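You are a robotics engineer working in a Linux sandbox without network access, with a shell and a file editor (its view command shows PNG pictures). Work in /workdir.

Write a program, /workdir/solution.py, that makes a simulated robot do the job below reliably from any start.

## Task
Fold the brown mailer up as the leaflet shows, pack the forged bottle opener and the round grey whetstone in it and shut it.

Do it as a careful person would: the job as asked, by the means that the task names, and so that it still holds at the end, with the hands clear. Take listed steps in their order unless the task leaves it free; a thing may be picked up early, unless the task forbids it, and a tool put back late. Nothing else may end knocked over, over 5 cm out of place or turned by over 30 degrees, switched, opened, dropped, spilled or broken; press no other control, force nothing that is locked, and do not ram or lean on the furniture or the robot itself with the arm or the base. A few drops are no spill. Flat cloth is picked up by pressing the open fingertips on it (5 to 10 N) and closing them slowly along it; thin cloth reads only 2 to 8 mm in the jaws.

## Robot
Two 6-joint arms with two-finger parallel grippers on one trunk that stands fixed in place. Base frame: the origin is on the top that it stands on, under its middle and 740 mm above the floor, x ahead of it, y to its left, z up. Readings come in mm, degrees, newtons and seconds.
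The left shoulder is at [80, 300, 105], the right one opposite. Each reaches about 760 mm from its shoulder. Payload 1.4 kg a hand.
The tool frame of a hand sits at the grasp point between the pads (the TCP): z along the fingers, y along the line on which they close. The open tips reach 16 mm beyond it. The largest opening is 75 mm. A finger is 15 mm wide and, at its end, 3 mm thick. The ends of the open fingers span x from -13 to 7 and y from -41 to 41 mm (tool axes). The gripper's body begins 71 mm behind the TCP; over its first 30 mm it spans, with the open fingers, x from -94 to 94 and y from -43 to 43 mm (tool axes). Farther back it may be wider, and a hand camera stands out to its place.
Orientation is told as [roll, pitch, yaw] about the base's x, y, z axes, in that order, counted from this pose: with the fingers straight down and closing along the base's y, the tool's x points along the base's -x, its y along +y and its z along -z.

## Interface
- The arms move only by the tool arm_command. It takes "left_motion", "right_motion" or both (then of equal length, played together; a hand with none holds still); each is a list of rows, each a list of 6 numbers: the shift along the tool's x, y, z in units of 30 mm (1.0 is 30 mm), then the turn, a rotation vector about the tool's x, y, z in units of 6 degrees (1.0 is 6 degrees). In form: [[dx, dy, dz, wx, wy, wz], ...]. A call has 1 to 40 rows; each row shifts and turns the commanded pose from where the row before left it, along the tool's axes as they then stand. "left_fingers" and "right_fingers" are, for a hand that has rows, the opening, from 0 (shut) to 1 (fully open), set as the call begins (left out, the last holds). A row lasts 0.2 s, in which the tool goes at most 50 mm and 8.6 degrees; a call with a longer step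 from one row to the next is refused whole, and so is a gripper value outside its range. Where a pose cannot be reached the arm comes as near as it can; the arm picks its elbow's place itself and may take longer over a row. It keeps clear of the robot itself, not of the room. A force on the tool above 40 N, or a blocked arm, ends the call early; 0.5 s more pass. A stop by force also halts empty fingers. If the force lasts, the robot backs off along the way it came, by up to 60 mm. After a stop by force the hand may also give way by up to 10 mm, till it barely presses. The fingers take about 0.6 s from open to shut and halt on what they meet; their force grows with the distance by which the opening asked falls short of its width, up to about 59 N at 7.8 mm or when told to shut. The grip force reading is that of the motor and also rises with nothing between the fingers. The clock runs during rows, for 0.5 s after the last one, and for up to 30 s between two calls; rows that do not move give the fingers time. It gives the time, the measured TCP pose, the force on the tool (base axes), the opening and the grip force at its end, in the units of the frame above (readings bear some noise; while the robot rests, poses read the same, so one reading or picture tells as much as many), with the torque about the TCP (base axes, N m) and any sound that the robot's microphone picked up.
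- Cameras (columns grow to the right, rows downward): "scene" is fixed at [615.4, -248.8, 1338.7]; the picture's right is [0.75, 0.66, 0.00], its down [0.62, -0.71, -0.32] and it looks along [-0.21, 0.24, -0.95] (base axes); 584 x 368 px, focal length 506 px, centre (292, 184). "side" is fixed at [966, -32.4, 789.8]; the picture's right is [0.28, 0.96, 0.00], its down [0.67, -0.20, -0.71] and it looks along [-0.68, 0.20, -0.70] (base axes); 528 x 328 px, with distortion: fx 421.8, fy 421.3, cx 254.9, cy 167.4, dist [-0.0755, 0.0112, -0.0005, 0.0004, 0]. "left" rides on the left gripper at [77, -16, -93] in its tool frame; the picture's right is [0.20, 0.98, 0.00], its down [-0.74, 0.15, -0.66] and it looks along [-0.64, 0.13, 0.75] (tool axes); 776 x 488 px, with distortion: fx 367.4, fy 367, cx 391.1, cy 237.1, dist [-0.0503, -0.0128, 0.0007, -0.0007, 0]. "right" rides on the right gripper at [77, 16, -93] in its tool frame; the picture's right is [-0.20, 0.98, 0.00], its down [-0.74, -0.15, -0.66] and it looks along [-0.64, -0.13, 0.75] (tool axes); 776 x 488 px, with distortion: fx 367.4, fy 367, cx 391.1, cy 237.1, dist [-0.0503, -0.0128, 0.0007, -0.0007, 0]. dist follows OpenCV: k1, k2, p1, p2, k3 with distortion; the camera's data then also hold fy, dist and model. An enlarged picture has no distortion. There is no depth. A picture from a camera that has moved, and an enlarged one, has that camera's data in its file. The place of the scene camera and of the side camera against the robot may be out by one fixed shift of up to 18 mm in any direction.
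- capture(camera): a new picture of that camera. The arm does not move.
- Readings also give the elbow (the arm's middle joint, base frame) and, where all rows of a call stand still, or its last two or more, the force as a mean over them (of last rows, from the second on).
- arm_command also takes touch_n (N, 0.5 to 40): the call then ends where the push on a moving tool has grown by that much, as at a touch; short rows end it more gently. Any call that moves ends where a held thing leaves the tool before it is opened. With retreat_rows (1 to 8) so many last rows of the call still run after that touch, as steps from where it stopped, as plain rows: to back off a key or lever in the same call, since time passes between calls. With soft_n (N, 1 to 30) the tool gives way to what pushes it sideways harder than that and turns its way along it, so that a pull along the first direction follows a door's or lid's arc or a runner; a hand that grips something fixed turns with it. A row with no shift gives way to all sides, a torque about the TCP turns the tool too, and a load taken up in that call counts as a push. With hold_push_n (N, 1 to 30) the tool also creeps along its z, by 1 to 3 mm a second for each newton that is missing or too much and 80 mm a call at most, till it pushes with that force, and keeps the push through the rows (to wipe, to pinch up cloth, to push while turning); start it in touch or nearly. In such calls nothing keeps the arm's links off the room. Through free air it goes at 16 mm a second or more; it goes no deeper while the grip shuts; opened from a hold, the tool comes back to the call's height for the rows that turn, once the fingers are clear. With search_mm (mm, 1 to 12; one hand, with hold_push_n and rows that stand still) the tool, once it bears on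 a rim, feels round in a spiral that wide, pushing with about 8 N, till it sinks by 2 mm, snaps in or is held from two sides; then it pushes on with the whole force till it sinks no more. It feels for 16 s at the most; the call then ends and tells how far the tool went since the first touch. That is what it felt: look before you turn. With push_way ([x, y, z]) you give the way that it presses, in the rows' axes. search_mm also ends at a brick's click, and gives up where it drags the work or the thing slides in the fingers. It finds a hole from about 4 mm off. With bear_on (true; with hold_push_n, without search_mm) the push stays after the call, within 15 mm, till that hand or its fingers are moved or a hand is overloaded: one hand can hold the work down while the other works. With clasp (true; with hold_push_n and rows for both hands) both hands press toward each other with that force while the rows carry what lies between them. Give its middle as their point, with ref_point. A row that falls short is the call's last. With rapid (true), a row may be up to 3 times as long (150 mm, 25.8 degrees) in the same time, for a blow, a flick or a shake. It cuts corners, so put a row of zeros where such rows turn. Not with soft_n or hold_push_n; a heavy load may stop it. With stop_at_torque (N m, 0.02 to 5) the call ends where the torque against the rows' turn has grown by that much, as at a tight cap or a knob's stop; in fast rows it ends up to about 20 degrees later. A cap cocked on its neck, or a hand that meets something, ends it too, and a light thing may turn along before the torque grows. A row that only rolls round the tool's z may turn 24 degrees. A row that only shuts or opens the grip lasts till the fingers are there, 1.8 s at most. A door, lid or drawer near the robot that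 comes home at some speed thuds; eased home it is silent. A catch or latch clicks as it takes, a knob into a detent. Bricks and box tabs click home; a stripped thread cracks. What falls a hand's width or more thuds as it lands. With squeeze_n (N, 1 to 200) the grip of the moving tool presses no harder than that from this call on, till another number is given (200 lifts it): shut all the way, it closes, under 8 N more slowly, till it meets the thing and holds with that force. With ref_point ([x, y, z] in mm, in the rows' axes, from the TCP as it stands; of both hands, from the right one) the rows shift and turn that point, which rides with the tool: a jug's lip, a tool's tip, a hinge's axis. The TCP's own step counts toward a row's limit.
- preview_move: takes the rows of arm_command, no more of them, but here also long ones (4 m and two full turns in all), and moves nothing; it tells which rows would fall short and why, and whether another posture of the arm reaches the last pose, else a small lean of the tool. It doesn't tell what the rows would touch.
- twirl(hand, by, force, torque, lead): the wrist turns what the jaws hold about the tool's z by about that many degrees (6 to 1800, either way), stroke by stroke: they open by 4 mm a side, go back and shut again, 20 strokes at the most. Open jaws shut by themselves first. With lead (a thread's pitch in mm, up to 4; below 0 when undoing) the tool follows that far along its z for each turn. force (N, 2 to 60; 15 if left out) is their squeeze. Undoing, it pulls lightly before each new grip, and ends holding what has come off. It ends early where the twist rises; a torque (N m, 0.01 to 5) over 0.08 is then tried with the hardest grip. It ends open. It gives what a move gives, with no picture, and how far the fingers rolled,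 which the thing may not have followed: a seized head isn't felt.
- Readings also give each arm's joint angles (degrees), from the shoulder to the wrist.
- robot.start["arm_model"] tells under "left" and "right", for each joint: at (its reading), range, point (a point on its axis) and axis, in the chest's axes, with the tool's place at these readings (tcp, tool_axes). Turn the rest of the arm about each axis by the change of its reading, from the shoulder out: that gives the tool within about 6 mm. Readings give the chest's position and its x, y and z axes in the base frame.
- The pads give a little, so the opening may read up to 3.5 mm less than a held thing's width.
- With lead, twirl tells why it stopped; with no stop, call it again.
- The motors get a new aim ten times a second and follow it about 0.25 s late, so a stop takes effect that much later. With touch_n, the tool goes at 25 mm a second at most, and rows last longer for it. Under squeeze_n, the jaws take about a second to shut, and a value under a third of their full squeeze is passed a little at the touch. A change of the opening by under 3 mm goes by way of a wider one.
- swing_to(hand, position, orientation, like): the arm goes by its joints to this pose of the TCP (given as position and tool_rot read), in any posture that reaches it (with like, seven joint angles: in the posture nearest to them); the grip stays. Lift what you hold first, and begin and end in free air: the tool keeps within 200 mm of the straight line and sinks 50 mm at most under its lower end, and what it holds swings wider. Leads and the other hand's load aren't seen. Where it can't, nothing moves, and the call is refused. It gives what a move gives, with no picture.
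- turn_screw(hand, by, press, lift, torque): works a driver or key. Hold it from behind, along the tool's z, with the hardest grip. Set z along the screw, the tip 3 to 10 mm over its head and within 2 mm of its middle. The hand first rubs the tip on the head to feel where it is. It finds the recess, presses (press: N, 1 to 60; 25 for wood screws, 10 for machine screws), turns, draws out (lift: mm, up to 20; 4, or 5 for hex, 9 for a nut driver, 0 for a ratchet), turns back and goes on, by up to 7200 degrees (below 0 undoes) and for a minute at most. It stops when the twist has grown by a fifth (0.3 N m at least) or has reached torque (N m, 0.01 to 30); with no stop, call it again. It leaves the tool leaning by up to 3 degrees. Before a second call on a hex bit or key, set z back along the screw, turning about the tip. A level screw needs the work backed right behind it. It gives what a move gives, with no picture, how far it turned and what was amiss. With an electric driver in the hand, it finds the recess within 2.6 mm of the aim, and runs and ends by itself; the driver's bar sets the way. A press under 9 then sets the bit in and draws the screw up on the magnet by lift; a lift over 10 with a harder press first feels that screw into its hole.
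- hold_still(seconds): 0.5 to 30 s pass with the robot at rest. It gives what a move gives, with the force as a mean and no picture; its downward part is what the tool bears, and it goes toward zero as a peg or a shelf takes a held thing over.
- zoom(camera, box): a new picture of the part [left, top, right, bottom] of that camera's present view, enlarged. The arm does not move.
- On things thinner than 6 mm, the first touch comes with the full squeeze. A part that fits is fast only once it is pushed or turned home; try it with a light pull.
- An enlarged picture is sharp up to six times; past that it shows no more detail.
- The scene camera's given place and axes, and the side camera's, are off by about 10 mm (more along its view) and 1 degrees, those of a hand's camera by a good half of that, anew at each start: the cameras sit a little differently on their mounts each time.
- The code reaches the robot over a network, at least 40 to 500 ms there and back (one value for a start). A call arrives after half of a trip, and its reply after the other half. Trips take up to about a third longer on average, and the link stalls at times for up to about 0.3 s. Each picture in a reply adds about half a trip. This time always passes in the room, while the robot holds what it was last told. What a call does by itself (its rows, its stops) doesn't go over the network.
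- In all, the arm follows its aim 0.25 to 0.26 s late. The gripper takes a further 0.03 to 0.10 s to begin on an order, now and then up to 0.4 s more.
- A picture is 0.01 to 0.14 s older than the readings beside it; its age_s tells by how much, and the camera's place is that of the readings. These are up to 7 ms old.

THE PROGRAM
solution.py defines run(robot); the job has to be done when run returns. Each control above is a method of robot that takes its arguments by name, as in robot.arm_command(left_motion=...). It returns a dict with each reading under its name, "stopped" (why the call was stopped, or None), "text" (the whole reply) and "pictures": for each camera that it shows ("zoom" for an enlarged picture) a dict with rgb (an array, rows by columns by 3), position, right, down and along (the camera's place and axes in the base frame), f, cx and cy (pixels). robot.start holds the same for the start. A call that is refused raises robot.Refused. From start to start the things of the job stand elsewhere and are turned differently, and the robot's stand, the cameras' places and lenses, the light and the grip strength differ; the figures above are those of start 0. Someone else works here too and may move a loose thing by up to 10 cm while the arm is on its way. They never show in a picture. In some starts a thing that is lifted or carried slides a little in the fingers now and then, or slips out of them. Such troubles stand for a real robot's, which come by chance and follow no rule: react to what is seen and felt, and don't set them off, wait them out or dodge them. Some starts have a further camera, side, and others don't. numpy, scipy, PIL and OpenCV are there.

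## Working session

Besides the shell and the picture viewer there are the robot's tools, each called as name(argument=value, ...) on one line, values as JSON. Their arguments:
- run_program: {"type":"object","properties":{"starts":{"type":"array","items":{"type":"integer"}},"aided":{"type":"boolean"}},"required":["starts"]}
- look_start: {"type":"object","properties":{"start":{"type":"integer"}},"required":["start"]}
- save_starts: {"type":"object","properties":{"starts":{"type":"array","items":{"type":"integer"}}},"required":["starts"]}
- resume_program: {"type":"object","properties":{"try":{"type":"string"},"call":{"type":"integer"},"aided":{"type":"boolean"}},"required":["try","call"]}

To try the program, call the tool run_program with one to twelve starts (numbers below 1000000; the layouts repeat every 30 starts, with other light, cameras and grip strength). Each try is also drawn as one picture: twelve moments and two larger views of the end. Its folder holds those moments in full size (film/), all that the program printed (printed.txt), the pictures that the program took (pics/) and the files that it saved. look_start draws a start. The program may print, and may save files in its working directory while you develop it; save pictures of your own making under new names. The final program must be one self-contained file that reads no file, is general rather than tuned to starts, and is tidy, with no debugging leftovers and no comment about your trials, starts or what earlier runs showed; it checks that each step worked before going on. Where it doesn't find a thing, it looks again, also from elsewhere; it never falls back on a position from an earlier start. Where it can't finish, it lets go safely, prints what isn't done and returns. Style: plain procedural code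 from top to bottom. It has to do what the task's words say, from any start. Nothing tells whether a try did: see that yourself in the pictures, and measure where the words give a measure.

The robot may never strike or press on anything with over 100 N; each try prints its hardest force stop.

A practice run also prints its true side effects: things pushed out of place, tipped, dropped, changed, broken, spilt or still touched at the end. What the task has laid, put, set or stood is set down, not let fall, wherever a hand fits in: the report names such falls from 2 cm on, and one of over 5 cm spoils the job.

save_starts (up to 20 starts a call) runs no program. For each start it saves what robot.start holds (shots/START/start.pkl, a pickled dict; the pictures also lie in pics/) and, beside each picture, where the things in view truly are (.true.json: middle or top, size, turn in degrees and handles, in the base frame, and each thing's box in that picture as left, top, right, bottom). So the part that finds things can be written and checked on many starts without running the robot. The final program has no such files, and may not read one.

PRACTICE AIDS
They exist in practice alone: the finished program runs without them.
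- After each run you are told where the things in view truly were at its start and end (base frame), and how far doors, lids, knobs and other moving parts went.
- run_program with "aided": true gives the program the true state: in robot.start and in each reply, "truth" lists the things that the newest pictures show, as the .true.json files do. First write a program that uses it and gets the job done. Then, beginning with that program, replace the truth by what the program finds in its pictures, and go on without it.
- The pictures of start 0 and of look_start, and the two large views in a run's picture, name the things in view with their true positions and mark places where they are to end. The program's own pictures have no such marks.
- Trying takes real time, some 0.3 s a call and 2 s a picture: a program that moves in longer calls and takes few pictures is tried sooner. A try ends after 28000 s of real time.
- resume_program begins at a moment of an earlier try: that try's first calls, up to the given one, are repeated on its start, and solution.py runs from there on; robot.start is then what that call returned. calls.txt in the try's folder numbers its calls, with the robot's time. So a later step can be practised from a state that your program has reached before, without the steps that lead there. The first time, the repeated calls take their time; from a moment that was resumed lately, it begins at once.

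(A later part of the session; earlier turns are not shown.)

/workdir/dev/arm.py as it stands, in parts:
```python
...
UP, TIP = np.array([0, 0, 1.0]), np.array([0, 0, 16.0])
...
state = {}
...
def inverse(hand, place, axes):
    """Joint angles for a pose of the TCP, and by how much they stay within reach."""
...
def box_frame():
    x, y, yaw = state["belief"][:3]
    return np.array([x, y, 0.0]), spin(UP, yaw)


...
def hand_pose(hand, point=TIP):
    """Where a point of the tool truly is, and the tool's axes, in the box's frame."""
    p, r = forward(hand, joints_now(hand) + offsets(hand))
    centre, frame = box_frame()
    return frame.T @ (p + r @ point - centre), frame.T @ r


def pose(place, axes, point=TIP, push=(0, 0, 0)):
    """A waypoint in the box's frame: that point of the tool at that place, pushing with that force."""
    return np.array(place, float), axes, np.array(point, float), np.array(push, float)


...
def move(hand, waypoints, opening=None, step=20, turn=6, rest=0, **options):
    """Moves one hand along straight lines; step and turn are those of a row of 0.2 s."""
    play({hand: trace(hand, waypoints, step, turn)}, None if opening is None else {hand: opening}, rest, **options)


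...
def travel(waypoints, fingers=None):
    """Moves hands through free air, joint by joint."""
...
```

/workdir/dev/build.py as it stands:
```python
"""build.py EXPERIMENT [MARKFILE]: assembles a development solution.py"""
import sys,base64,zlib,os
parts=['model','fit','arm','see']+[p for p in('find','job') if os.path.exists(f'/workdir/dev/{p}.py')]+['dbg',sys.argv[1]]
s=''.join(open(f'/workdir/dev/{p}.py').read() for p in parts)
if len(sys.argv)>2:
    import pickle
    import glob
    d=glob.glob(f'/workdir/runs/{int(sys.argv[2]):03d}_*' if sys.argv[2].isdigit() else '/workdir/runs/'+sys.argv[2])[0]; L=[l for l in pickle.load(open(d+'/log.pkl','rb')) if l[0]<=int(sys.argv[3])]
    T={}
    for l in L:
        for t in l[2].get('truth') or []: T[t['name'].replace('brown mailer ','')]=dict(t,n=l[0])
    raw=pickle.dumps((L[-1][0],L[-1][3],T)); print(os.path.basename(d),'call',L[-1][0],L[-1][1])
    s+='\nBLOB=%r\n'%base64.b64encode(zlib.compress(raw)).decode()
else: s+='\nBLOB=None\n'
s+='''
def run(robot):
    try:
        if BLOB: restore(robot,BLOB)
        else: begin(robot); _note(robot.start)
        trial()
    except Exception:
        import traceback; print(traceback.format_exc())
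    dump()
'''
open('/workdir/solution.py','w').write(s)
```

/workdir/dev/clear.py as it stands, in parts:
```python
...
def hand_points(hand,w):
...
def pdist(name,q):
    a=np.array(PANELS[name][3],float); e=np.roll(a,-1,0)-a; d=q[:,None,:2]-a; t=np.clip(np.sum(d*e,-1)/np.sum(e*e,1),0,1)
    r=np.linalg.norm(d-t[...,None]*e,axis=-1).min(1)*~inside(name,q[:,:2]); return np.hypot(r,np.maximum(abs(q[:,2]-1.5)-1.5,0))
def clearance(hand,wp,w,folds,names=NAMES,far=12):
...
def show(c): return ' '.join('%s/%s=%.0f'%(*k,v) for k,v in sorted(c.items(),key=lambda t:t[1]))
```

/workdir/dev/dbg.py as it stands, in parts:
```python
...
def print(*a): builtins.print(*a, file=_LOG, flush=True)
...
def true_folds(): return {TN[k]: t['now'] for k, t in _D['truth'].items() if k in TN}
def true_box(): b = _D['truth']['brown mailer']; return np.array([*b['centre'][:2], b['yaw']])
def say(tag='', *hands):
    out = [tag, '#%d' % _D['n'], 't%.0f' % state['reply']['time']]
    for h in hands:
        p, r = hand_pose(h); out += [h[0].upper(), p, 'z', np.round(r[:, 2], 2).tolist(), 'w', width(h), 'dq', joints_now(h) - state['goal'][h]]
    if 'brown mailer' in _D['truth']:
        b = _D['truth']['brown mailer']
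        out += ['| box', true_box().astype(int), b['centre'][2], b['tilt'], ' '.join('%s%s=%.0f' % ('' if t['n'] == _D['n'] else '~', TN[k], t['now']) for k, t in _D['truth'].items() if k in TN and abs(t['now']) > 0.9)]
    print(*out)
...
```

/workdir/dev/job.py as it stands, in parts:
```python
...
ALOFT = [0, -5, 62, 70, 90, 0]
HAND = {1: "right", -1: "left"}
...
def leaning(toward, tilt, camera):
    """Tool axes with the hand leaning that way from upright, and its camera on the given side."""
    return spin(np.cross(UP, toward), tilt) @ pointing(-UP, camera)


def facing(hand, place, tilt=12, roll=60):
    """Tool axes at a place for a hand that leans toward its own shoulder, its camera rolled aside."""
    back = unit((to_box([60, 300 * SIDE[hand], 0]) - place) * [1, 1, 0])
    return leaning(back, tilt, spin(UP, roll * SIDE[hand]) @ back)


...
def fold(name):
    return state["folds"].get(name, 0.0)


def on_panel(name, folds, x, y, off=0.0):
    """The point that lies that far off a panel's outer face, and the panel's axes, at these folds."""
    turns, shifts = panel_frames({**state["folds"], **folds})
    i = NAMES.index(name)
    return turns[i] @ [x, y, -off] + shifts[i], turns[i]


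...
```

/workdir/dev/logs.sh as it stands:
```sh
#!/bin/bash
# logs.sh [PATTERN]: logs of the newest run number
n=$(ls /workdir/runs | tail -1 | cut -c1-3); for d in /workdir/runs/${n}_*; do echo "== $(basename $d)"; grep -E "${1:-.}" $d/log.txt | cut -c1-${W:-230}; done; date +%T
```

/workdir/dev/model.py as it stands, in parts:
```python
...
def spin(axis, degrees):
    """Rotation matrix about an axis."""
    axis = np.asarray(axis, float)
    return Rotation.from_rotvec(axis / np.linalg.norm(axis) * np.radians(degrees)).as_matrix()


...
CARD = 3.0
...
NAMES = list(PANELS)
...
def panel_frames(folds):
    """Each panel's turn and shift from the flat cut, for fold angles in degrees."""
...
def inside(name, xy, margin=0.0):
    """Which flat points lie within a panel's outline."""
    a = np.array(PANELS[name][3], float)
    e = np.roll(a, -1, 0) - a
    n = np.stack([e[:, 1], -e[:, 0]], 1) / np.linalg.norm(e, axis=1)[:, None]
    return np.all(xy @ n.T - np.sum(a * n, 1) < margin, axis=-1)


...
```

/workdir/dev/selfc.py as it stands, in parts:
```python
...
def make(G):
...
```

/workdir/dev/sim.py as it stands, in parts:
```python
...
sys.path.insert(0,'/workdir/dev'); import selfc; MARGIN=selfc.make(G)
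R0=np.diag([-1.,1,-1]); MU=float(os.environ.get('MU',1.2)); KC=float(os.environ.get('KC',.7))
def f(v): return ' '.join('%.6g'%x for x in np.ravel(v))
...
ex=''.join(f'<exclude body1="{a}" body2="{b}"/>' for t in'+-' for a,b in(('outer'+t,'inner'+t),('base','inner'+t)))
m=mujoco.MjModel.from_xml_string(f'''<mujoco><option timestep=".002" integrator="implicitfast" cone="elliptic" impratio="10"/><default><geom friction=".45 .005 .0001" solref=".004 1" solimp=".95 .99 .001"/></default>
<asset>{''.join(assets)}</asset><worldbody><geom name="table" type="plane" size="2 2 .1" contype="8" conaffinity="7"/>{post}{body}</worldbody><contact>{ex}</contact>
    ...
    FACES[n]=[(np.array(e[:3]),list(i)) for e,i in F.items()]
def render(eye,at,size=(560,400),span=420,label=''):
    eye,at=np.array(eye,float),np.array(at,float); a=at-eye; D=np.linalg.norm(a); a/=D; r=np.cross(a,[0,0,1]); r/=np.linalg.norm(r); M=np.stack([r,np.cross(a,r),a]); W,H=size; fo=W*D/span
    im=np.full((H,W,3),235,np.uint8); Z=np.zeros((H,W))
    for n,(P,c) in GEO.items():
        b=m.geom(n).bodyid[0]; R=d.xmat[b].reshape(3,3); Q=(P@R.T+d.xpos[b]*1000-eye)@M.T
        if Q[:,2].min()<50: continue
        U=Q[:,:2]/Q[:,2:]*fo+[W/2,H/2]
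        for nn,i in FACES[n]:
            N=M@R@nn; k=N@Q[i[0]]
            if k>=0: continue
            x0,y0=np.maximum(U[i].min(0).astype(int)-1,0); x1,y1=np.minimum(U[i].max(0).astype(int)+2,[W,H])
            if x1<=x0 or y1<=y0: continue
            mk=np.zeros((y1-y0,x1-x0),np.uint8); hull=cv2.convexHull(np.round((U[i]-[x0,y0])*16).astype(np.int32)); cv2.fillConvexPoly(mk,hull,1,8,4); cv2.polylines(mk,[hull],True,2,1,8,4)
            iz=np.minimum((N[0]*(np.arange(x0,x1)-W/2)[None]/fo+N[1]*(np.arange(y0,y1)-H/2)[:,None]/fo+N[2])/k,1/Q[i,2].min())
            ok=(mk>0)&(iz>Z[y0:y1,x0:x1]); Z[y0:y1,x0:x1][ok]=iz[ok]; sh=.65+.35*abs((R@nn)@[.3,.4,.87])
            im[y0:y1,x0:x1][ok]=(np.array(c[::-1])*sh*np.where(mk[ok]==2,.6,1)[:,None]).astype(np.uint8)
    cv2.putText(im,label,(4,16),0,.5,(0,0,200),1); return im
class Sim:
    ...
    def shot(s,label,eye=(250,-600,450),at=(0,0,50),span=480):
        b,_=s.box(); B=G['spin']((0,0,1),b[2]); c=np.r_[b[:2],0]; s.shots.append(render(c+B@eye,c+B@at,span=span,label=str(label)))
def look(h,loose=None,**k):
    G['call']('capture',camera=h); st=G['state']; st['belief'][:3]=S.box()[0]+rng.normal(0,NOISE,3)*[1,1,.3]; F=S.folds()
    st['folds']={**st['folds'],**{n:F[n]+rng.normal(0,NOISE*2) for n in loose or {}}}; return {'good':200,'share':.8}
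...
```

```bash
cd /workdir; W=200 dev/logs.sh 'landed|pinched|rolled|prised|MARK|REMARK|Stuck|front='
```

```text
== 030_start17
MARK placed 60
   look right 63 good 433 0.88 chg [ 0.7 -1.2  0.  -1.8  2.9 -3.6] box [229.    3.  -90.6] dq [-1.3  1.7 -0.4  0.8 -0.1 -2.1] front=-0(1)
   look right 65 good 383 0.85 chg [ 0.1 -0.2 -0.   0.5  0.5  0.2] box [229.1   2.9 -90.6] dq [-1.3  1.7 -0.4  1.  -0.  -2.2] front=-0(1)
  landed -4.0 #66 t104 R [ 47.3 -81.3   1.9] z [-0.2, 0.05, -0.98] w 73.8 dq [-0.1 -0.2 -0.5  1.5 -0.9  0.3] | box [225   5 -89] 2.0 0 
  pinched 70.3 #67 t107 R [ 47.5 -81.1   1.1] z [-0.2, 0.03, -0.98] w 65.9 dq [-0.3  0.1 -0.7  1.8 -1.9  0.1] | box [224   5 -89] 2.0 0 
  rolled 65.5 #69 t110 R [ 48.7 -79.8   6.1] z [-0.19, -0.16, -0.97] w 65.3 dq [ 0.2  0.6 -0.3  1.3 -0.5  0. ] | box [224   5 -89] 2.0 0 front=13
  rolled 65.5 #70 t112 R [ 49.5 -76.   11.7] z [-0.18, -0.35, -0.92] w 64.0 dq [ 0.3  0.7 -0.   1.   0.4 -0.2] | box [224   5 -89] 2.0 0 front=26
  rolled 65.5 #71 t114 R [ 50.3 -67.8  12.1] z [-0.18, -0.54, -0.83] w 46.6 dq [-0.1  1.7 -0.1  0.3  1.1 -0.5] | box [225   5 -89] 2.0 0 front=14
  rolled 65.5 #72 t116 R [ 50.6 -64.   13.9] z [-0.18, -0.69, -0.7] w 44.0 dq [ 0.2  1.3  0.8 -1.   1.6  0.1] | box [225   5 -89] 2.0 0 front=14
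   look right 75 good 273 0.81 chg [ 0.5  0.6 -0.7 -2.1  1.5  2.4] box [228.9   2.7 -90. ] dq [-1.5  1.3 -0.7  0.9 -0.1 -2.2] front=14(1)
   look right 77 good 276 0.84 chg [-0.2 -0.8  0.4  3.7 -1.  -3.8] box [228.3   2.  -90.1] dq [-1.4  1.5 -0.   1.  -0.1 -2.4] front=14(1)
  landed 1.7 #78 t125 R [ 49.2 -79.4   2.5] z [-0.19, -0.04, -0.98] w 74.9 dq [-0.   0.2 -0.1  1.1  0.   0.3] | box [226   6 -89] 2.0 0 front=14
  pinched 69.4 #79 t127 R [ 48.8 -80.7   3.2] z [-0.19, -0.06, -0.98] w 56.8 dq [-0.   0.6 -0.7  1.9 -1.3  0.1] | box [226   6 -89] 2.0 0 front=16
  rolled 64.9 #81 t130 R [ 49.7 -80.5   6.4] z [-0.18, -0.22, -0.96] w 55.6 dq [ 0.1  0.9 -0.2  1.5 -1.1 -0.4] | box [226   6 -89] 2.0 0 front=25
  rolled 64.9 #82 t131 R [ 50.1 -77.9  10.2] z [-0.18, -0.36, -0.92] w 55.6 dq [ 0.4  0.9  0.2  1.  -0.2 -0.4] | box [226   6 -89] 2.0 0 front=34
  rolled 64.9 #83 t133 R [ 50.7 -75.5  13.9] z [-0.17, -0.5, -0.85] w 54.4 dq [ 0.5  1.1  0.4  0.9  0.1 -0.4] | box [226   6 -89] 2.0 0 front=43
  rolled 64.9 #84 t135 R [ 50.8 -72.4  16.8] z [-0.17, -0.63, -0.75] w 54.4 dq [ 0.6  1.   0.8  0.5  0.3 -0.5] | box [226   6 -89] 2.0 0 front=53
   look right 87 good 254 0.74 chg [ 0.5  0.6 -0.4 -1.7 -1.4  2.6] box [229.1   1.8 -89.6] dq [-1.4  1.  -0.1  1.  -0.2 -2.5] front=22(1)
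   look right 89 good 259 0.76 chg [ 0.  -0.4  0.1  2.2 -0.9 -0.8] box [229.2   1.8 -89.6] dq [-1.3  0.9  0.2  1.2 -0.1 -2.6] front=22(1)
  landed 8.3 #90 t143 R [ 47.3 -78.9   8.6] z [-0.2, -0.15, -0.97] w 75.0 dq [ 0.1  0.  -0.3  1.   0.1  0.5] | box [229   6 -89] 2.0 0 front=22
  pinched 69.4 #91 t146 R [ 47.7 -78.5   8. ] z [-0.19, -0.17, -0.97] w 56.2 dq [-0.2  0.4 -0.5  1.6 -1.1  0. ] | box [230   7 -89] 2.0 0 front=22
  rolled 65.2 #93 t148 R [ 48.6 -77.6  10.3] z [-0.19, -0.29, -0.94] w 55.7 dq [ 0.   0.5 -0.   1.1 -0.7 -0.1] | box [230   7 -89] 2.0 0 front=30
  rolled 65.2 #94 t150 R [ 48.8 -76.   13.9] z [-0.18, -0.41, -0.89] w 54.2 dq [ 0.2  1.  -0.4  1.5 -0.3 -0.3] | box [230   7 -89] 2.0 0 front=38
  rolled 65.2 #95 t152 R [ 48.9 -73.8  16.5] z [-0.19, -0.52, -0.83] w 54.2 dq [ 0.4  0.7  0.4  0.7 -0.1 -0.3] | box [230   7 -89] 2.0 0 front=45
  rolled 65.2 #96 t153 R [ 49.2 -71.2  19.2] z [-0.18, -0.63, -0.76] w 54.2 dq [ 0.5  0.9  0.3  0.9  0.1 -0.6] | box [230   7 -89] 2.0 0 front=53
   look right 99 good 264 0.77 chg [ 0.3  0.3 -0.5 -1.6 -2.7  0.3] box [230.5   1.4 -88.9] dq [-1.2  0.7  0.2  1.1 -0.1 -2.7] front=24(1)
prised #99 t157 R [ 49.1 -63.1  42. ] z [-0.21, -0.47, -0.86] w 75.3 dq [-0.1  0.  -0.   0.1  0.1  0.1] | box [232   7 -89] 2.0 0 front=24
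MARK prised 99
== 030_start26
MARK placed 60
   look right 63 good 416 0.83 chg [ 0.4 -0.4 -0.   2.4  0.6 -1.6] box [225.2   4.2 -90.8] dq [-0.3  0.4  0.7  1.3  0.2  0.7] front=-0(1)
   look right 65 good 361 0.83 chg [-0.  -0.1  0.   0.   0.4  0.2] box [225.2   4.1 -90.7] dq [-0.4  0.4  0.7  1.4  0.2  0.7] front=-0(1)
  landed -4.0 #66 t80 R [ 48.9 -82.4   1.5] z [-0.2, 0.04, -0.98] w 74.7 dq [-0.3 -0.4 -0.2  1.5 -1.5  0.1] | box [231   3 -91] 2.0 0 
  pinched 70.3 #67 t81 R [ 48.9 -81.8   1.4] z [-0.2, 0.04, -0.98] w 66.6 dq [-0.1 -0.2 -0.4  1.8 -1.7  0.4] | box [228   3 -91] 2.0 0 
  rolled 65.5 #69 t84 R [ 49.8 -81.8   6.8] z [-0.19, -0.16, -0.97] w 64.0 dq [ 0.4  0.1  0.1  1.3 -0.7  0.3] | box [228   3 -91] 2.0 0 front=13
  rolled 65.5 #70 t86 R [ 50.8 -78.1  12.8] z [-0.18, -0.36, -0.92] w 63.4 dq [ 0.4  0.1  0.5  0.9  0.1 -0.1] | box [228   3 -91] 2.0 0 front=27
  rolled 65.5 #71 t88 R [ 51.8 -75.9  17.5] z [-0.17, -0.55, -0.82] w 58.2 dq [ 0.5  0.7  0.5  1.2  0.1 -0.3] | box [228   3 -91] 2.0 0 front=39
  rolled 65.5 #72 t90 R [ 52.7 -73.3  20. ] z [-0.17, -0.71, -0.68] w 55.1 dq [ 0.9  0.3  1.7  0.1  0.6 -0.1] | box [229   3 -91] 2.0 0 front=48
   look right 75 good 277 0.83 chg [ 0.6  0.3 -0.7 -0.7  0.1  0.8] box [225.5   4.3 -90.2] dq [-0.5  0.2  0.6  1.4  0.2  0.7] front=19(1)
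   look right 77 good 269 0.82 chg [-0.2 -0.3  0.2  2.3 -1.4 -0.9] box [225.4   4.3 -90.2] dq [-0.4  0.1  0.9  1.5  0.2  0.7] front=19(1)
  landed 5.8 #78 t96 R [ 49.1 -81.4   6.9] z [-0.2, -0.11, -0.97] w 74.8 dq [ 0.2 -0.4  0.2  1.  -0.3  0.4] | box [233   4 -90] 2.0 0 front=19
  pinched 69.4 #79 t98 R [ 49.8 -80.5   6.7] z [-0.19, -0.13, -0.97] w 56.2 dq [-0.1  0.1 -0.3  1.8 -1.3 -0.1] | box [233   4 -90] 2.0 0 front=20
  rolled 65.1 #81 t100 R [ 50.5 -80.3   9.3] z [-0.19, -0.26, -0.95] w 55.0 dq [ 0.4  0.1  0.4  1.1 -0.6 -0.1] | box [233   4 -90] 2.0 0 front=28
  rolled 65.1 #82 t102 R [ 51.3 -77.5  13.2] z [-0.18, -0.39, -0.9] w 54.6 dq [ 0.2  0.4  0.4  1.2 -0.4 -0.4] | box [233   4 -90] 2.0 0 front=36
  rolled 65.1 #83 t103 R [ 51.9 -75.1  16.2] z [-0.18, -0.51, -0.84] w 54.5 dq [ 0.4  0.2  0.9  0.7  0.2 -0.2] | box [233   4 -90] 2.0 0 front=44
  rolled 65.1 #84 t104 R [ 52.4 -72.3  19. ] z [-0.18, -0.63, -0.76] w 54.5 dq [ 0.5  0.2  1.2  0.6  0.6 -0.2] | box [233   4 -90] 2.0 0 front=53
   look right 87 good 243 0.73 chg [ 0.2  0.2 -0.4 -1.  -1.2  0.4] box [225.9   4.1 -89.8] dq [-0.4 -0.   0.9  1.5  0.1  0.7] front=22(1)
   look right 89 good 241 0.73 chg [ 0.  -0.1  0.1  1.2 -1.1 -0. ] box [226.1   4.4 -89.8] dq [-0.3 -0.1  1.1  1.5  0.2  0.7] front=22(1)
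  landed 8.3 #90 t110 R [ 45.3 -78.1   8.5] z [-0.21, -0.14, -0.97] w 74.4 dq [ 0.2 -0.4  0.2  0.   0.   0.4] | box [235   4 -90] 2.0 0 front=22
  pinched 69.4 #91 t112 R [ 46.2 -78.2   8.2] z [-0.2, -0.16, -0.97] w 55.8 dq [ 0.  -0.  -0.1  0.8 -0.9  0.2] | box [236   4 -90] 2.0 0 front=23
  rolled 65.2 #93 t114 R [ 46.9 -77.7  10.8] z [-0.2, -0.29, -0.94] w 55.7 dq [ 0.2  0.2  0.1  0.6 -0.7  0. ] | box [236   4 -90] 2.0 0 front=30
  rolled 65.2 #94 t116 R [ 47.1 -76.   14.5] z [-0.2, -0.4, -0.89] w 53.9 dq [ 0.3  0.1  0.5  0.3 -0.5  0.2] | box [236   4 -90] 2.0 0 front=38
  rolled 65.2 #95 t117 R [ 47.6 -73.4  17.5] z [-0.2, -0.52, -0.83] w 53.9 dq [ 0.4  0.2  0.5  0.3 -0.3 -0.1] | box [236   4 -90] 2.0 0 front=45
  rolled 65.2 #96 t119 R [ 47.9 -70.7  19.9] z [-0.19, -0.62, -0.76] w 53.9 dq [ 0.4  0.2  0.9  0.  -0.2 -0.3] | box [236   4 -90] 2.0 0 front=53
   look right 99 good 236 0.71 chg [ 0.1  0.2 -0.6 -2.1 -2.8  0.1] box [227.3   3.6 -89.1] dq [-0.2 -0.2  1.1  1.5  0.   0.6] front=24(1)
prised #99 t122 R [ 49.6 -65.3  41.4] z [-0.22, -0.47, -0.86] w 74.8 dq [ 0.1 -0.4  0.7 -0.3  0.   0.3] | box [239   4 -89] 2.0 0 front=23
MARK prised 99
== 030_start28
MARK placed 51
   look right 54 good 410 0.86 chg [ 0.5 -1.3 -0.2  5.   4.1 -4.6] box [231.8   1.1 -88.5] dq [-0.1  1.4  0.3  0.3  1.3  0.7] front=-0(1)
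   look right 56 good 366 0.84 chg [ 0.  -0.1 -0.1  0.5  1.5 -0.2] box [231.9   1.  -88.4] dq [-0.4  1.5  0.3  0.4  1.4  0.6] front=0(1)
  landed -4.0 #57 t90 R [ 48.2 -80.9   2.2] z [-0.2, 0.06, -0.98] w 74.3 dq [ 0.1 -0.6 -0.2  1.4 -0.3  0.2] | box [232  -1 -88] 2.0 0 
  pinched 70.3 #58 t93 R [ 48.9 -81.9   1.1] z [-0.2, 0.04, -0.98] w 62.0 dq [-0.  -0.2 -0.3  1.8 -1.4  0.3] | box [230  -1 -88] 2.0 0 
  rolled 65.5 #60 t97 R [ 50.  -81.3   5.4] z [-0.18, -0.17, -0.97] w 61.6 dq [ 0.4  0.7 -0.2  1.6 -0.5 -0. ] | box [230  -1 -88] 2.0 0 front=13
  rolled 65.5 #61 t99 R [ 51.2 -78.1  10.7] z [-0.18, -0.36, -0.91] w 61.1 dq [ 0.2  0.5  0.5  0.9 -0.  -0.6] | box [230  -1 -88] 2.0 0 front=26
  rolled 65.5 #62 t101 R [ 52.3 -76.5  14.3] z [-0.17, -0.56, -0.81] w 55.4 dq [ 0.3  1.2  0.9  0.8 -0.  -0.8] | box [231  -1 -88] 2.0 0 front=37
   REMARK 63 ['stopped in row 4 (right hand): the held thing left the tool; the commanded pose is now the measured one']
    prise(); mark('prised')
    move(hand, [rolled(start + k * (end - start), (span + k * k * (end_span - span)) * narrow, 0, 20)], turn=3.5)
    raise Stuck("a move was stopped: %s" % (reply["stopped"] or "out of reach"))
<run_path>.Stuck: a move was stopped: stopped in row 4 (right hand): the held thing left the tool; the commanded pose is now the measured one
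== 030_start3
MARK placed 78
   look right 81 good 472 0.89 chg [ 0.5 -0.7  0.3  2.5 -4.7 -3.2] box [225.4   6.1 -91.7] dq [ 1.6 -0.1  0.9 -1.   0.3  1.8] front=-0(1)
   look right 83 good 415 0.86 chg [ 0.2 -0.  -0.   0.3  0.8  0. ] box [225.5   6.1 -91.7] dq [ 1.6 -0.1  0.9 -1.   0.5  1.7] front=0(1)
  landed -4.0 #84 t114 R [ 48.9 -80.8   2.4] z [-0.2, 0.05, -0.98] w 74.5 dq [-0.2 -0.6 -0.2  1.5 -0.8 -0. ] | box [229   3 -93] 2.0 0 
  pinched 70.3 #85 t116 R [ 49.1 -80.3   1.8] z [-0.19, 0.04, -0.98] w 65.4 dq [-0.2  0.  -0.8  2.2 -1.4  0.2] | box [228   3 -94] 2.0 0 
  rolled 65.5 #87 t119 R [ 49.9 -80.    7.2] z [-0.18, -0.16, -0.97] w 64.8 dq [ 0.5  0.5 -0.5  1.9 -0.1  0.2] | box [228   3 -94] 2.0 0 front=13
  rolled 65.5 #88 t121 R [ 50.3 -77.8  13.4] z [-0.18, -0.35, -0.92] w 62.3 dq [0.5 0.1 0.3 1.1 0.3 0.1] | box [228   3 -94] 2.0 0 front=26
  rolled 65.5 #89 t123 R [ 50.1 -75.9  19. ] z [-0.18, -0.56, -0.81] w 57.8 dq [ 0.2  0.8  0.2  1.4 -0.7 -0.5] | box [228   3 -94] 2.0 0 front=39
  rolled 65.5 #90 t124 R [ 50.3 -73.3  22.5] z [-0.18, -0.72, -0.67] w 55.2 dq [ 0.8  0.7  1.   0.9 -0.3 -0.6] | box [228   3 -93] 2.0 0 front=49
   look right 93 good 274 0.77 chg [ 0.5  0.7 -1.1 -1.1 -0.2  0.6] box [226.5   6.9 -90.8] dq [ 1.3 -0.3  0.8 -1.2  0.3  1.4] front=20(1)
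   look right 95 good 315 0.85 chg [ 0.1 -0.3  0.2  2.5 -2.7 -0.6] box [227.1   7.4 -90.7] dq [ 1.6 -0.5  1.1 -1.   0.5  1.5] front=20(1)
  landed 6.6 #96 t132 R [ 49.2 -79.4   7.9] z [-0.19, -0.11, -0.97] w 74.8 dq [ 0.2 -0.3 -0.   1.2  0.2  0.3] | box [234   4 -93] 2.0 0 front=20
  pinched 69.4 #97 t134 R [ 49.5 -75.8   7.5] z [-0.19, -0.12, -0.97] w 66.4 dq [-0.1 -0.  -0.3  1.5 -0.1 -0. ] | box [233   4 -93] 2.0 0 front=20
  rolled 65.1 #99 t137 R [ 50.  -75.5  11.5] z [-0.19, -0.26, -0.95] w 64.6 dq [-0.1 -0.1  0.   1.2  0.  -0.2] | box [233   4 -93] 2.0 0 front=30
  rolled 65.1 #100 t139 R [ 50.1 -72.8  15.4] z [-0.19, -0.39, -0.9] w 63.3 dq [-0.2  0.3 -0.2  1.4  0.1 -0.6] | box [233   4 -93] 2.0 0 front=39
  rolled 65.1 #101 t141 R [ 50.1 -70.9  19.1] z [-0.19, -0.51, -0.84] w 61.3 dq [-0.1  0.4 -0.1  1.4  0.2 -0.8] | box [233   4 -93] 2.0 0 front=48
  rolled 65.1 #102 t143 R [ 50.3 -70.3  21.7] z [-0.18, -0.63, -0.75] w 57.9 dq [ 0.2  0.6  0.2  1.4  0.  -0.6] | box [233   4 -93] 2.0 0 front=56
   look right 105 good 272 0.75 chg [ 0.3  0.2 -0.5 -1.2  0.1  0. ] box [227.1   7.2 -90.2] dq [ 1.6 -0.5  1.1 -1.1  0.5  1.4] front=25(1)
prised #105 t146 R [ 49.2 -60.8  42. ] z [-0.22, -0.47, -0.86] w 74.9 dq [-0.2 -0.2  0.2 -0.2 -0.2  0. ] | box [236   4 -93] 2.0 0 front=25
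MARK prised 105
18:00:28
```

```bash
cd /workdir; cat dev/e13.py | head -60; cat > tmp/h1.py <<'E'
exec(open('/workdir/dev/clear.py').read())
import sys; sys.path.insert(0,'/workdir/dev'); import selfc; M=selfc.make(globals())
res=[]
for x,y in((-90,-35),(-90,-15)):
  for az in range(180,261,15):
    for tilt in (35,45,52,58):
      for cam in range(0,360,30):
        d=np.array([np.cos(np.radians(az)),np.sin(np.radians(az)),0]); A=leaning(d,tilt,spin(UP,cam)@d); wp=pose((x,y,3),A)
        q,room=inverse('left',box_frame()[0]+box_frame()[1]@(wp[0]-A@TIP),box_frame()[1]@A)
        if room<3: continue
        m=M(q,np.array(ALOFT,float))[0]
        if m<5: continue
        c={}
        for th in(140,125):
            for k,v in clearance('left',wp,0,{'back':th,'front':25},['back','lid','tuck','wing-','back ear-','front','front ear-'],30).items():
                if k[1]!='table' or k[0][0]!='f': c[k]=min(c.get(k,99),v)
        res.append((min(c.values()),x,y,az,tilt,cam,room,m,show(c)[:70]))
for r in sorted(res,reverse=True)[:10]: print('%.0f (%d,%d) az%d tilt%d cam%d room%.0f self%.0f %s'%r)
E
python3 tmp/h1.py
```

```text
def preview(hand, poses):
    p,r=state['aim'][hand]; rows=[]
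    for p1,r1 in poses:
        rows.append([float(v) for v in np.r_[r.T@(p1-p)/30, turn_of(r.T@r1)/6]]); p,r=p1,r1
    return state['robot'].preview_move(**{hand+'_motion':rows})['text']
def trial():
    state['belief'][:3]=0; h='right'; B=np.array([60,-300,0.])
    for az,tilt,roll,z in ((30,0,0,3),(30,18,0,3),(30,18,60,3),(30,0,90,3),(30,-15,0,3)):
        u=spin(UP,az)@X; R=leaning(-u,tilt,spin(UP,roll)@-u)
        t=_time.time(); print(az,tilt,roll,z,preview(h,[(B+u*d+UP*z-R@TIP,R) for d in range(300,90,-10)]),_time.time()-t)
    for az,roll in ((-30,0),(-60,0),(-60,90),(-90,0),(-110,0)):
        u=spin(UP,az)@X; P=np.array([10,0,0.]); out=[]
        for d in range(200,50,-10):
            p=P+u*d+3*UP; R=facing(h,p,0)@spin(UP,roll); out.append((p-R@TIP,R))
        print('post',az,roll,preview(h,out))
0 (-90,-15) az255 tilt58 cam60 room4 self37 f-1/wing-=0 f+1/front ear-=0 rail/wing-=0 rail/front ear-=0 f+1/front=
0 (-90,-15) az255 tilt52 cam60 room8 self44 f-1/wing-=0 rail/wing-=0 rail/front ear-=3 rail/lid=3 f+1/front ear-=7
0 (-90,-15) az255 tilt45 cam300 room27 self16 f+1/lid=0 f+1/wing-=0 rail/lid=0 rail/tuck=0 rail/wing-=0 motor/lid=0 
0 (-90,-15) az255 tilt45 cam270 room26 self15 rail/lid=0 rail/tuck=0 rail/wing-=0 motor/tuck=4 f+1/wing-=5 motor/lid
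0 (-90,-15) az255 tilt45 cam60 room13 self54 f-1/wing-=0 rail/lid=0 rail/tuck=0 rail/wing-=0 f+1/wing-=4 motor/wing
0 (-90,-15) az255 tilt45 cam30 room18 self52 f-1/wing-=0 f+1/wing-=0 rail/lid=0 rail/tuck=0 rail/wing-=0 f-1/lid=0 
0 (-90,-15) az255 tilt45 cam0 room23 self55 f-1/lid=0 f-1/wing-=0 f+1/wing-=0 rail/lid=0 rail/tuck=0 rail/wing-=0 
0 (-90,-15) az255 tilt35 cam330 room32 self37 f-1/lid=0 f+1/lid=0 f+1/wing-=0 rail/lid=0 rail/tuck=0 rail/wing-=0 mo
0 (-90,-15) az255 tilt35 cam300 room33 self30 f-1/lid=0 f+1/lid=0 f+1/wing-=0 rail/lid=0 rail/tuck=0 rail/wing-=0 mo
0 (-90,-15) az255 tilt35 cam270 room31 self60 f+1/lid=0 f+1/wing-=0 rail/lid=0 rail/tuck=0 rail/wing-=0 motor/lid=0 
```

```bash
cd /workdir; python3 - <<'E'
s=open('dev/job.py').read()
s=s.replace('''def facing(hand''','''def posed(s, out, back, camera):
    """Tool axes of the hand on side s, leaning outward and toward the lid; its camera is outward (0) or in front (90)."""
    lean = np.array([s * out, back, 1e-9])
    return leaning(lean * [1, 1, 0] + 1e-9 * X, np.hypot(out, back), spin(UP, -s * camera) @ X * s)


def facing(hand''',1)
open('dev/job.py','w').write(s)
E
cat > dev/opt.py <<'E'
"""search for hand orientations (right hand; the left is its mirror)"""
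exec(open('/workdir/dev/clear.py').read())
import sys; sys.path.insert(0,'/workdir/dev'); import selfc; M=selfc.make(globals())
from scipy.optimize import differential_evolution
_P={}
def pts(w):
    if w not in _P:
        H=hand_points('right',w); rng=np.random.default_rng(0); P=[];L=[]
        for k,v in H.items():
            n={'f':450,'r':350,'m':120,'c':160}[k[0]]; v=v[rng.permutation(len(v))[:n]] if k[0]!='f' else np.r_[v[v[:,2]>-20][::3],v[v[:,2]<=-20][rng.permutation((v[:,2]<=-20).sum())[:n]]]
            P.append(v); L+=[k]*len(v)
        _P[w]=np.vstack(P),np.array(L)
    return _P[w]
def qof(hand,place,A,point=TIP):
    c,F=box_frame(); return inverse(hand,c+F@(place-A@point),F@A)
def rate(st,A,other=None,why=False):
    P,L=pts(st.get('w',0)); point=st.get('point',TIP); Q=(P-point)@A.T+st['at']; s=16-P[:,2]; need=1+.11*s; ok=s>=st.get('skip',12); out={}
    if 'T' not in st: st['T']=panel_frames(st['folds'])
    T,S=st['T']; i=np.argmin((Q[:,2]/need)[ok]); out[L[ok][i]+'/table']=(Q[:,2]/need)[ok][i]; hits=0
    for j,n in enumerate(NAMES):
        if n in st.get('free',()): continue
        q=(Q-S[j])@T[j]; m=ok&(abs(q[:,2]-1.5)<1.5+2*need)&inside(n,q[:,:2],30)
        if n in st.get('pads',()): m&=np.char.str_len(L)!=3; m|=ok&(L=='cam')&(abs(q[:,2]-1.5)<30)
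        if m.any():
            r=pdist(n,q[m])/need[m]; i=r.argmin(); hits+=(r<.5).sum(); out[L[m][i]+'/'+n]=r[i]
    q,room=qof('right',st['at'],A,point); out['reach']=room/6; m=M(np.array(ALOFT,float) if other is None else other,q); out['self '+m[1]]=m[0]/12
    if why: return ' '.join('%s=%.1f'%kv for kv in sorted(out.items(),key=lambda t:t[1])[:3])
    v=np.minimum(list(out.values()),2); return v.min()-.003*hits+.03*(v-2).sum()
def search(stations,other=None,vary=False,bounds=((-20,62),(-45,30),(-90,150)),iters=18):
    ts=np.linspace(0,1,len(stations))
    def ori(x,t): return posed(1,*(x[:3]+t*(x[3:]-x[:3]) if vary else x))
    f=lambda x:-min(rate(st,ori(x,t),other) for st,t in zip(stations,ts))+(1e-3*abs(x[3:]-x[:3]).sum() if vary else 0)
    r=differential_evolution(f,list(bounds)*(2 if vary else 1),popsize=10,maxiter=iters,seed=1,polish=False,tol=0); print('best %.2f'%-r.fun,r.x.round())
    for st,t in zip(stations,ts): print('   ',st['at'],rate(st,ori(r.x,t),other,True))
    return r.x
def mirror_q(at,A,point=TIP): return qof('right',np.array(at,float),A,point)[0]
def face(name,folds,x,y,off=3): state['folds']={}; return on_panel(name,folds,x,y,off)[0]
E
cat > tmp/o1.py <<'E'
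exec(open('/workdir/dev/opt.py').read())
import time; t=time.time()
W={'front':82,'back':82}; H=mirror_q((40,0,3),posed(1,15,-5,20))
def ear(n,a,F,r=40,h=15): F={**F,n+' ear+':a}; return dict(at=face(n+' ear+',F,95.2+r,(52.5+h)*(1 if n=='back' else -1),4),folds=F)
if sys.argv[1]=='a':
    print('holder outer'); search([dict(at=np.array([150,0,3.]),w=60,folds={'back':a,'front':25}) for a in(90,115,130,142)])
    print('front ear'); search([ear('front',a,W) for a in(0,35,70,105,140)],H)
    print('back sweep 2'); search([dict(at=face('back',{'back':a},88,97,4),folds={'back':a,'front':25},free=['back ear+'] if a<85 else []) for a in(50,70,90,115,140)],vary=True)
else:
    print('back ear'); search([ear('back',a,{**W,'front ear+':82}) for a in(0,25,50,75,100,120,140)],H,vary=True,iters=25)
print(time.time()-t)
E
export OMP_NUM_THREADS=1 OPENBLAS_NUM_THREADS=1; python3 tmp/o1.py a > tmp/a.txt & python3 tmp/o1.py b; wait; cat tmp/a.txt
```

```text
back ear
best 1.10 [ 62.  14.  49.  54. -22. 125.]
    [135.2  60.   15.6] cam/table=1.5 f+1/back ear+=1.7 reach=4.3
    [133.8  42.8  18. ] rail/table=2.1 f+1/back ear+=2.3 rail/inner+=2.4
    [125.1  27.7  20.1] rail/table=2.5 f+1/wing+=3.9 self right stalk/right link1=4.7
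    [110.9  17.7  21.5] rail/wing+=2.4 rail/table=2.9 self right stalk/right link1=4.2
    [93.7 14.6 22. ] rail/wing+=1.6 rail/table=3.1 reach=3.1
    [80.  17.6 21.6] rail/wing+=1.3 reach=2.2 rail/table=2.3
    [68.1 25.  20.5] rail/table=1.3 f-1/front ear+=1.4 rail/inner+=1.4
25.027379035949707
holder outer
best 0.45 [ 42.   3. -11.]
    [150.   0.   3.] cam/table=0.6 f-1/wing+=0.6 f+1/inner+=0.7
    [150.   0.   3.] cam/table=0.6 rail/wing+=0.6 f+1/inner+=0.7
    [150.   0.   3.] cam/table=0.6 f+1/inner+=0.7 f-1/back ear+=1.0
    [150.   0.   3.] cam/table=0.6 f+1/inner+=0.7 f-1/back ear+=1.1
front ear
best 0.96 [ 48. -12. 117.]
    [135.2 -60.   15.6] f+1/front ear+=1.0 reach=1.0 rail/table=2.4
    [131.1 -36.3  18.9] reach=1.7 f+1/front ear+=2.5 rail/table=2.7
    [114.  -19.2  21.3] reach=2.2 rail/table=2.9 self right stalk/right link1=5.6
    [ 90.2 -14.9  21.9] reach=2.3 rail/wing+=2.6 rail/table=3.0
    [ 68.1 -25.   20.5] rail/wing+=1.2 f+1/front ear+=1.2 reach=2.0
back sweep 2
best -0.20 [62. 27. 80. 52.  5. 79.]
    [88.  85.3 32.1] f+1/wing+=0.0 rail/table=0.5 f+1/back=1.3
    [88.  72.9 41.4] f+1/wing+=0.2 f+1/back=1.2 rail/table=2.7
    [88. 58. 46.] f+1/back ear+=0.1 f+1/back=0.9 f+1/wing+=1.1
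    [88.  38.7 44.2] f-1/back ear+=0.8 f+1/back=1.8 cam/wing+=2.8
    [88.  21.9 34.3] f-1/back ear+=1.6 cam/wing+=2.9 f-1/back=2.9
25.681901454925537
```

```bash
cd /workdir; sed -i 's/friction=".45 .005 .0001"/friction="{os.environ.get("MT",.33)} .005 .0001"/' dev/sim.py; python3 - <<'E'
s=open('/workdir/dev/sim.py').read()
s=s.replace('{os.environ.get("MT",.33)}','{MT}').replace("KC=float(os.environ.get('KC',.7))","KC=float(os.environ.get('KC',.7)); MT=float(os.environ.get('MT',.33))")
open('/workdir/dev/sim.py','w').write(s)
E
cat > dev/fold.py <<'E'


def porch(s, camera=45):
    """Where the hand on side s waits and looks, clear of the flaps."""
    return pose([190 * s, -5, 95], posed(s, 18, -8, camera))


def withdraw(s, *way):
    """Takes a hand off the card, along that way, to its porch."""
    hand = HAND[s]
    place, axes = hand_pose(hand)
    ease = [pose(place, axes, push=-3 * UP), pose(place + 3 * UP, axes)] if state["extra"][hand].any() else []
    move(hand, ease + [pose(place + shift, axes) for shift in way] + [porch(s)], step=25, turn=8)


def hold(s, place, axes, force=15, opening=50, way=()):
    """Presses the mailer on the table with both fingertips of a hand."""
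    place = np.array(place, float)
    move(HAND[s], [*way, pose(place + 70 * UP, axes), pose(place + 22 * UP, axes)], opening, step=25, turn=8)
    look(HAND[s])
    move(HAND[s], [pose(place + 5 * UP, axes), pose(place - UP, axes), pose(place - UP, axes, push=-force * UP)], step=8)


def crease_back():
    """Pins the back wall and lifts the rest by the front wall, so that the back wall comes off the table."""
    hold(-1, [-50, 74, CARD], posed(-1, 12, 6, 0), opening=0)
    say("held", "left")
    axes, angle = posed(1, 14, -32, 25), fold("front")
    edge = on_panel("front", {}, 60, -111)[0]
    start = np.array([60, edge[1] - 8, 3.5])
    move("right", [pose(start + 50 * UP, axes), pose(start + 12 * UP, axes)], 0)
    look("right", {"front": 5})
    move("right", [pose(start, axes)], step=8)
    way = [pose(start + [0, 18, 0], axes), pose(on_panel("front", {"front": angle + 14}, 60, -98, 2)[0], axes)]
    for back in range(8, 65, 8):
        point = on_panel("front", {"front": angle + 14 + back / 4}, 60, -92, 2)[0]
        way.append(pose(52.5 * Y + spin(-X, back) @ (point - 52.5 * Y), posed(1, 14, -32 + back / 3, 25)))
    move("right", way[:3], step=6); say("under", "right"); shot("under", (500, -100, 200))
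    move("right", way[3:], step=15); say("lifted", "right"); shot("lifted", (500, -100, 200))
    move("right", way[-2:4:-1] + [pose([70, -115, 85], axes), porch(1)], step=20); say("down", "right")
    withdraw(-1, 70 * UP); say("free"); shot("free", (500, -100, 200))
    state["folds"].update(back=28, front=angle + 5)


def raise_back():
    """Folds the back wall well past upright, so that it stays standing."""
    hold(-1, [-45, -20, CARD], posed(-1, 15, -12, 15))
    axes = posed(1, 56, 8, 85)
    move("right", [pose([175, 85, 70], axes), pose([160, 88, 14], axes)], 0)
    look("right", {"back": 10, "front": 8})
    angle = fold("back")

    def behind(angle, r, x=86):
        return pose(on_panel("back", {"back": angle}, x, 52.5 + r, 4)[0], posed(1, 56, 8, 85))

    move("right", [pose([140, 92, 7], axes), behind(angle + 5, 42, 128), behind(angle + 20, 42, 100)], step=8); say("under", "right"); shot("under", (400, 400, 200))
    move("right", [behind(a, 42) for a in (angle + 35, 75, 90, 105)], step=10); say("up", "right"); shot("up", (400, 400, 200))
    move("right", [behind(a, 46) for a in (85, 65, 50)], step=15); say("rest", "right")
    withdraw(-1, [-20, -10, 40], [-120, -10, 80])
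    hold(-1, [-152, 0, CARD], posed(-1, 36, 0, 0), 22, 70)
    move("right", [behind(a, r) for a, r in ((70, 52), (90, 50), (110, 46), (130, 43), (150, 40))], step=10); say("over", "right"); shot("over", (100, -600, 200))
    move("right", [behind(a, 45) for a in (125, 100, 70)] + [behind(70, 45, 170), pose([200, 60, 100], axes), porch(1)], step=15); say("done", "right")
    state["folds"]["back"] = 82
E
sed -i "s/for p in('find','job')/for p in('find','job','fold')/" dev/build.py
cat > dev/e17.py <<'E'
def trial():
    state['belief'][:3]=true_box(); state['folds']=true_folds()
    travel({HAND[s]:[porch(s)] for s in HAND})
    crease_back(); raise_back()
E
python3 dev/build.py e17; python3 dev/sim.py 230 4 -90 front=20 | cut -c1-240
```

```text
held #4 t8 L [-50.9  73.2   3.9] z [0.2, -0.11, -0.97] w 0 dq [ 0.1 -0.1 -0.3  0.7  0.1 -0. ] | box [230   4 -90] 1 0 front=15
   SIM SELF -9 right wmotor/right pole
   SIM HIT {'right wrist motor/pole': 67.1}
   SIM SELF -9 right wmotor/right pole
   SIM HIT {'right wrist motor/pole': 66.1}
   SIM SELF -4 right fore/right pole
   SIM HIT {'right wrist motor/pole': 46.1}
under #8 t16 R [ 60.  -82.1  41. ] z [-0.23, 0.49, -0.84] w 0 dq [ 0.  0.  0. -0.  0.  0.] | box [230   4 -90] 1 0 front=13
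lifted #9 t20 R [ 60.   20.7 132.5] z [-0.24, 0.18, -0.95] w 0 dq [ 0. -0.  0. -0.  0.  0.] | box [230   4 -90] 1 0 front=13
   SIM SELF -5 right wmotor/right pole
   SIM HIT {'right wrist motor/pole': 133.5}
down #10 t25 R [189.9  -5.   95. ] z [-0.31, 0.14, -0.94] w 0 dq [ 0.1 -0.   0.  -0.   0.1  0.1] | box [230   4 -90] 1 0 front=13
free #11 t28 | box [230   4 -90] 1 0 front=12
under #17 t40 R [99.5 93.7 11.6] z [-0.83, -0.12, -0.55] w 0 dq [-0.   0.  -0.   0.  -0.3 -0. ] | box [230   3 -89] 1 0 front=12
up #18 t42 R [86.  47.  43.5] z [-0.83, -0.12, -0.55] w 0 dq [-0.  0. -0.  0. -0. -0.] | box [230   3 -89] 1 0 front=12
rest #19 t44 R [86.  86.2 33.3] z [-0.83, -0.12, -0.55] w 0 dq [ 0. -0.  0.  0.  0.  0.] | box [230   3 -89] 1 0 front=12
over #24 t56 R [86.  20.6 26.3] z [-0.83, -0.12, -0.55] w 0 dq [-0.  0. -0.  0.  0. -0.] | box [230   2 -89] 2 0 front=12 top-=2
done #25 t63 R [189.9  -5.   95. ] z [-0.31, 0.14, -0.94] w 0 dq [-0.1  0.  -0.   0.  -0.1 -0. ] | box [230   1 -89] 1 0 front=12 top-=2
 sim 63 s, real 6 s
```

View /workdir/tmp/s.png

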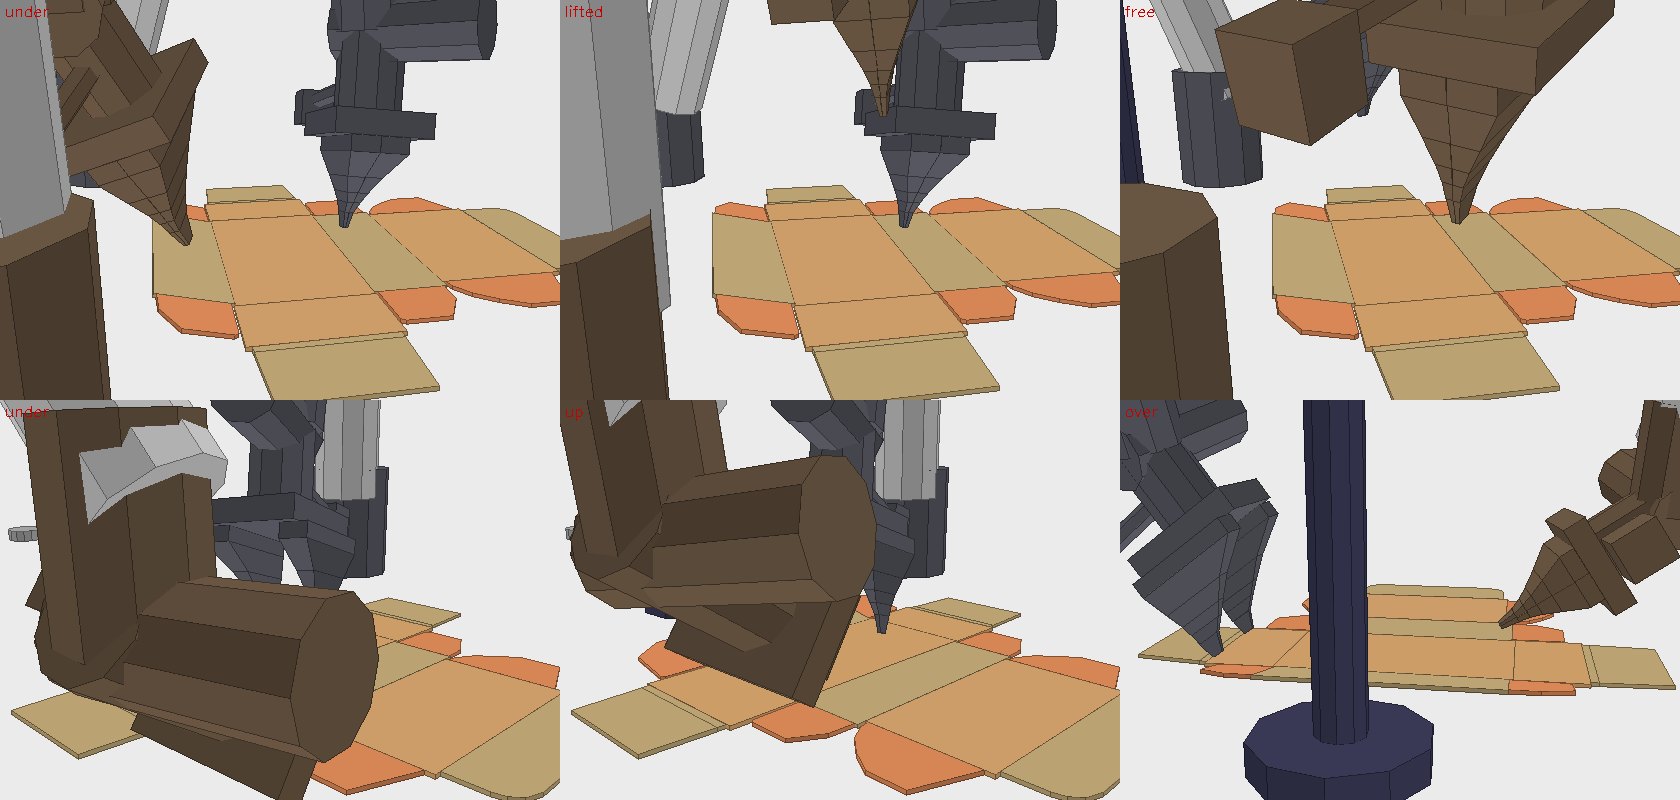

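```bash
cd /workdir; sed -i 's/size=(560,400)/size=(400,280)/' dev/sim.py; cat > tmp/o2.py <<'E'
exec(open('/workdir/dev/opt.py').read())
for x in(70,85):
  for out,back in((25,-30),(32,-30),(38,-28),(30,-22)):
    print(x,out,back,[(cam,rate(dict(at=np.array([x,-118,3.5]),folds={'front':0},free=NAMES,skip=60),posed(1,out,back,cam),None,True)[:38]) for cam in(0,30,55)])
E
python3 tmp/o2.py
```

```text
70 25 -30 [(0, 'self right railA/right post=-1.4 cam/t'), (30, 'self right wmotor/right pole=0.2 cam/t'), (55, 'cam/table=1.5 self right wmotor/right ')]
70 32 -30 [(0, 'self right cam/right plate=-1.2 cam/ta'), (30, 'cam/table=0.4 self right wmotor/right '), (55, 'cam/table=0.7 reach=2.7 self right fin')]
70 38 -28 [(0, 'self right stalk/right plate=-2.1 cam/'), (30, 'cam/table=-0.3 self right stalk/right '), (55, 'cam/table=0.2 reach=1.7 self right sta')]
70 30 -22 [(0, 'self right cam/right plate=-0.9 cam/ta'), (30, 'self right cam/right plate=1.1 cam/tab'), (55, 'cam/table=2.2 reach=3.1 self right fin')]
85 25 -30 [(0, 'self right cam/right plate=-1.4 cam/ta'), (30, 'self right wmotor/right pole=0.2 cam/t'), (55, 'cam/table=1.5 self right wmotor/right ')]
85 32 -30 [(0, 'self right cam/right plate=-2.4 cam/ta'), (30, 'self right cam/right plate=0.2 cam/tab'), (55, 'cam/table=0.7 reach=2.3 self right fin')]
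85 38 -28 [(0, 'self right cam/right plate=-3.0 cam/ta'), (30, 'cam/table=-0.3 self right cam/right pl'), (55, 'cam/table=0.2 reach=1.4 self right sta')]
85 30 -22 [(0, 'self right cam/right plate=-1.9 cam/ta'), (30, 'self right cam/right plate=-0.0 cam/ta'), (55, 'cam/table=2.2 reach=2.8 self right cam')]
```

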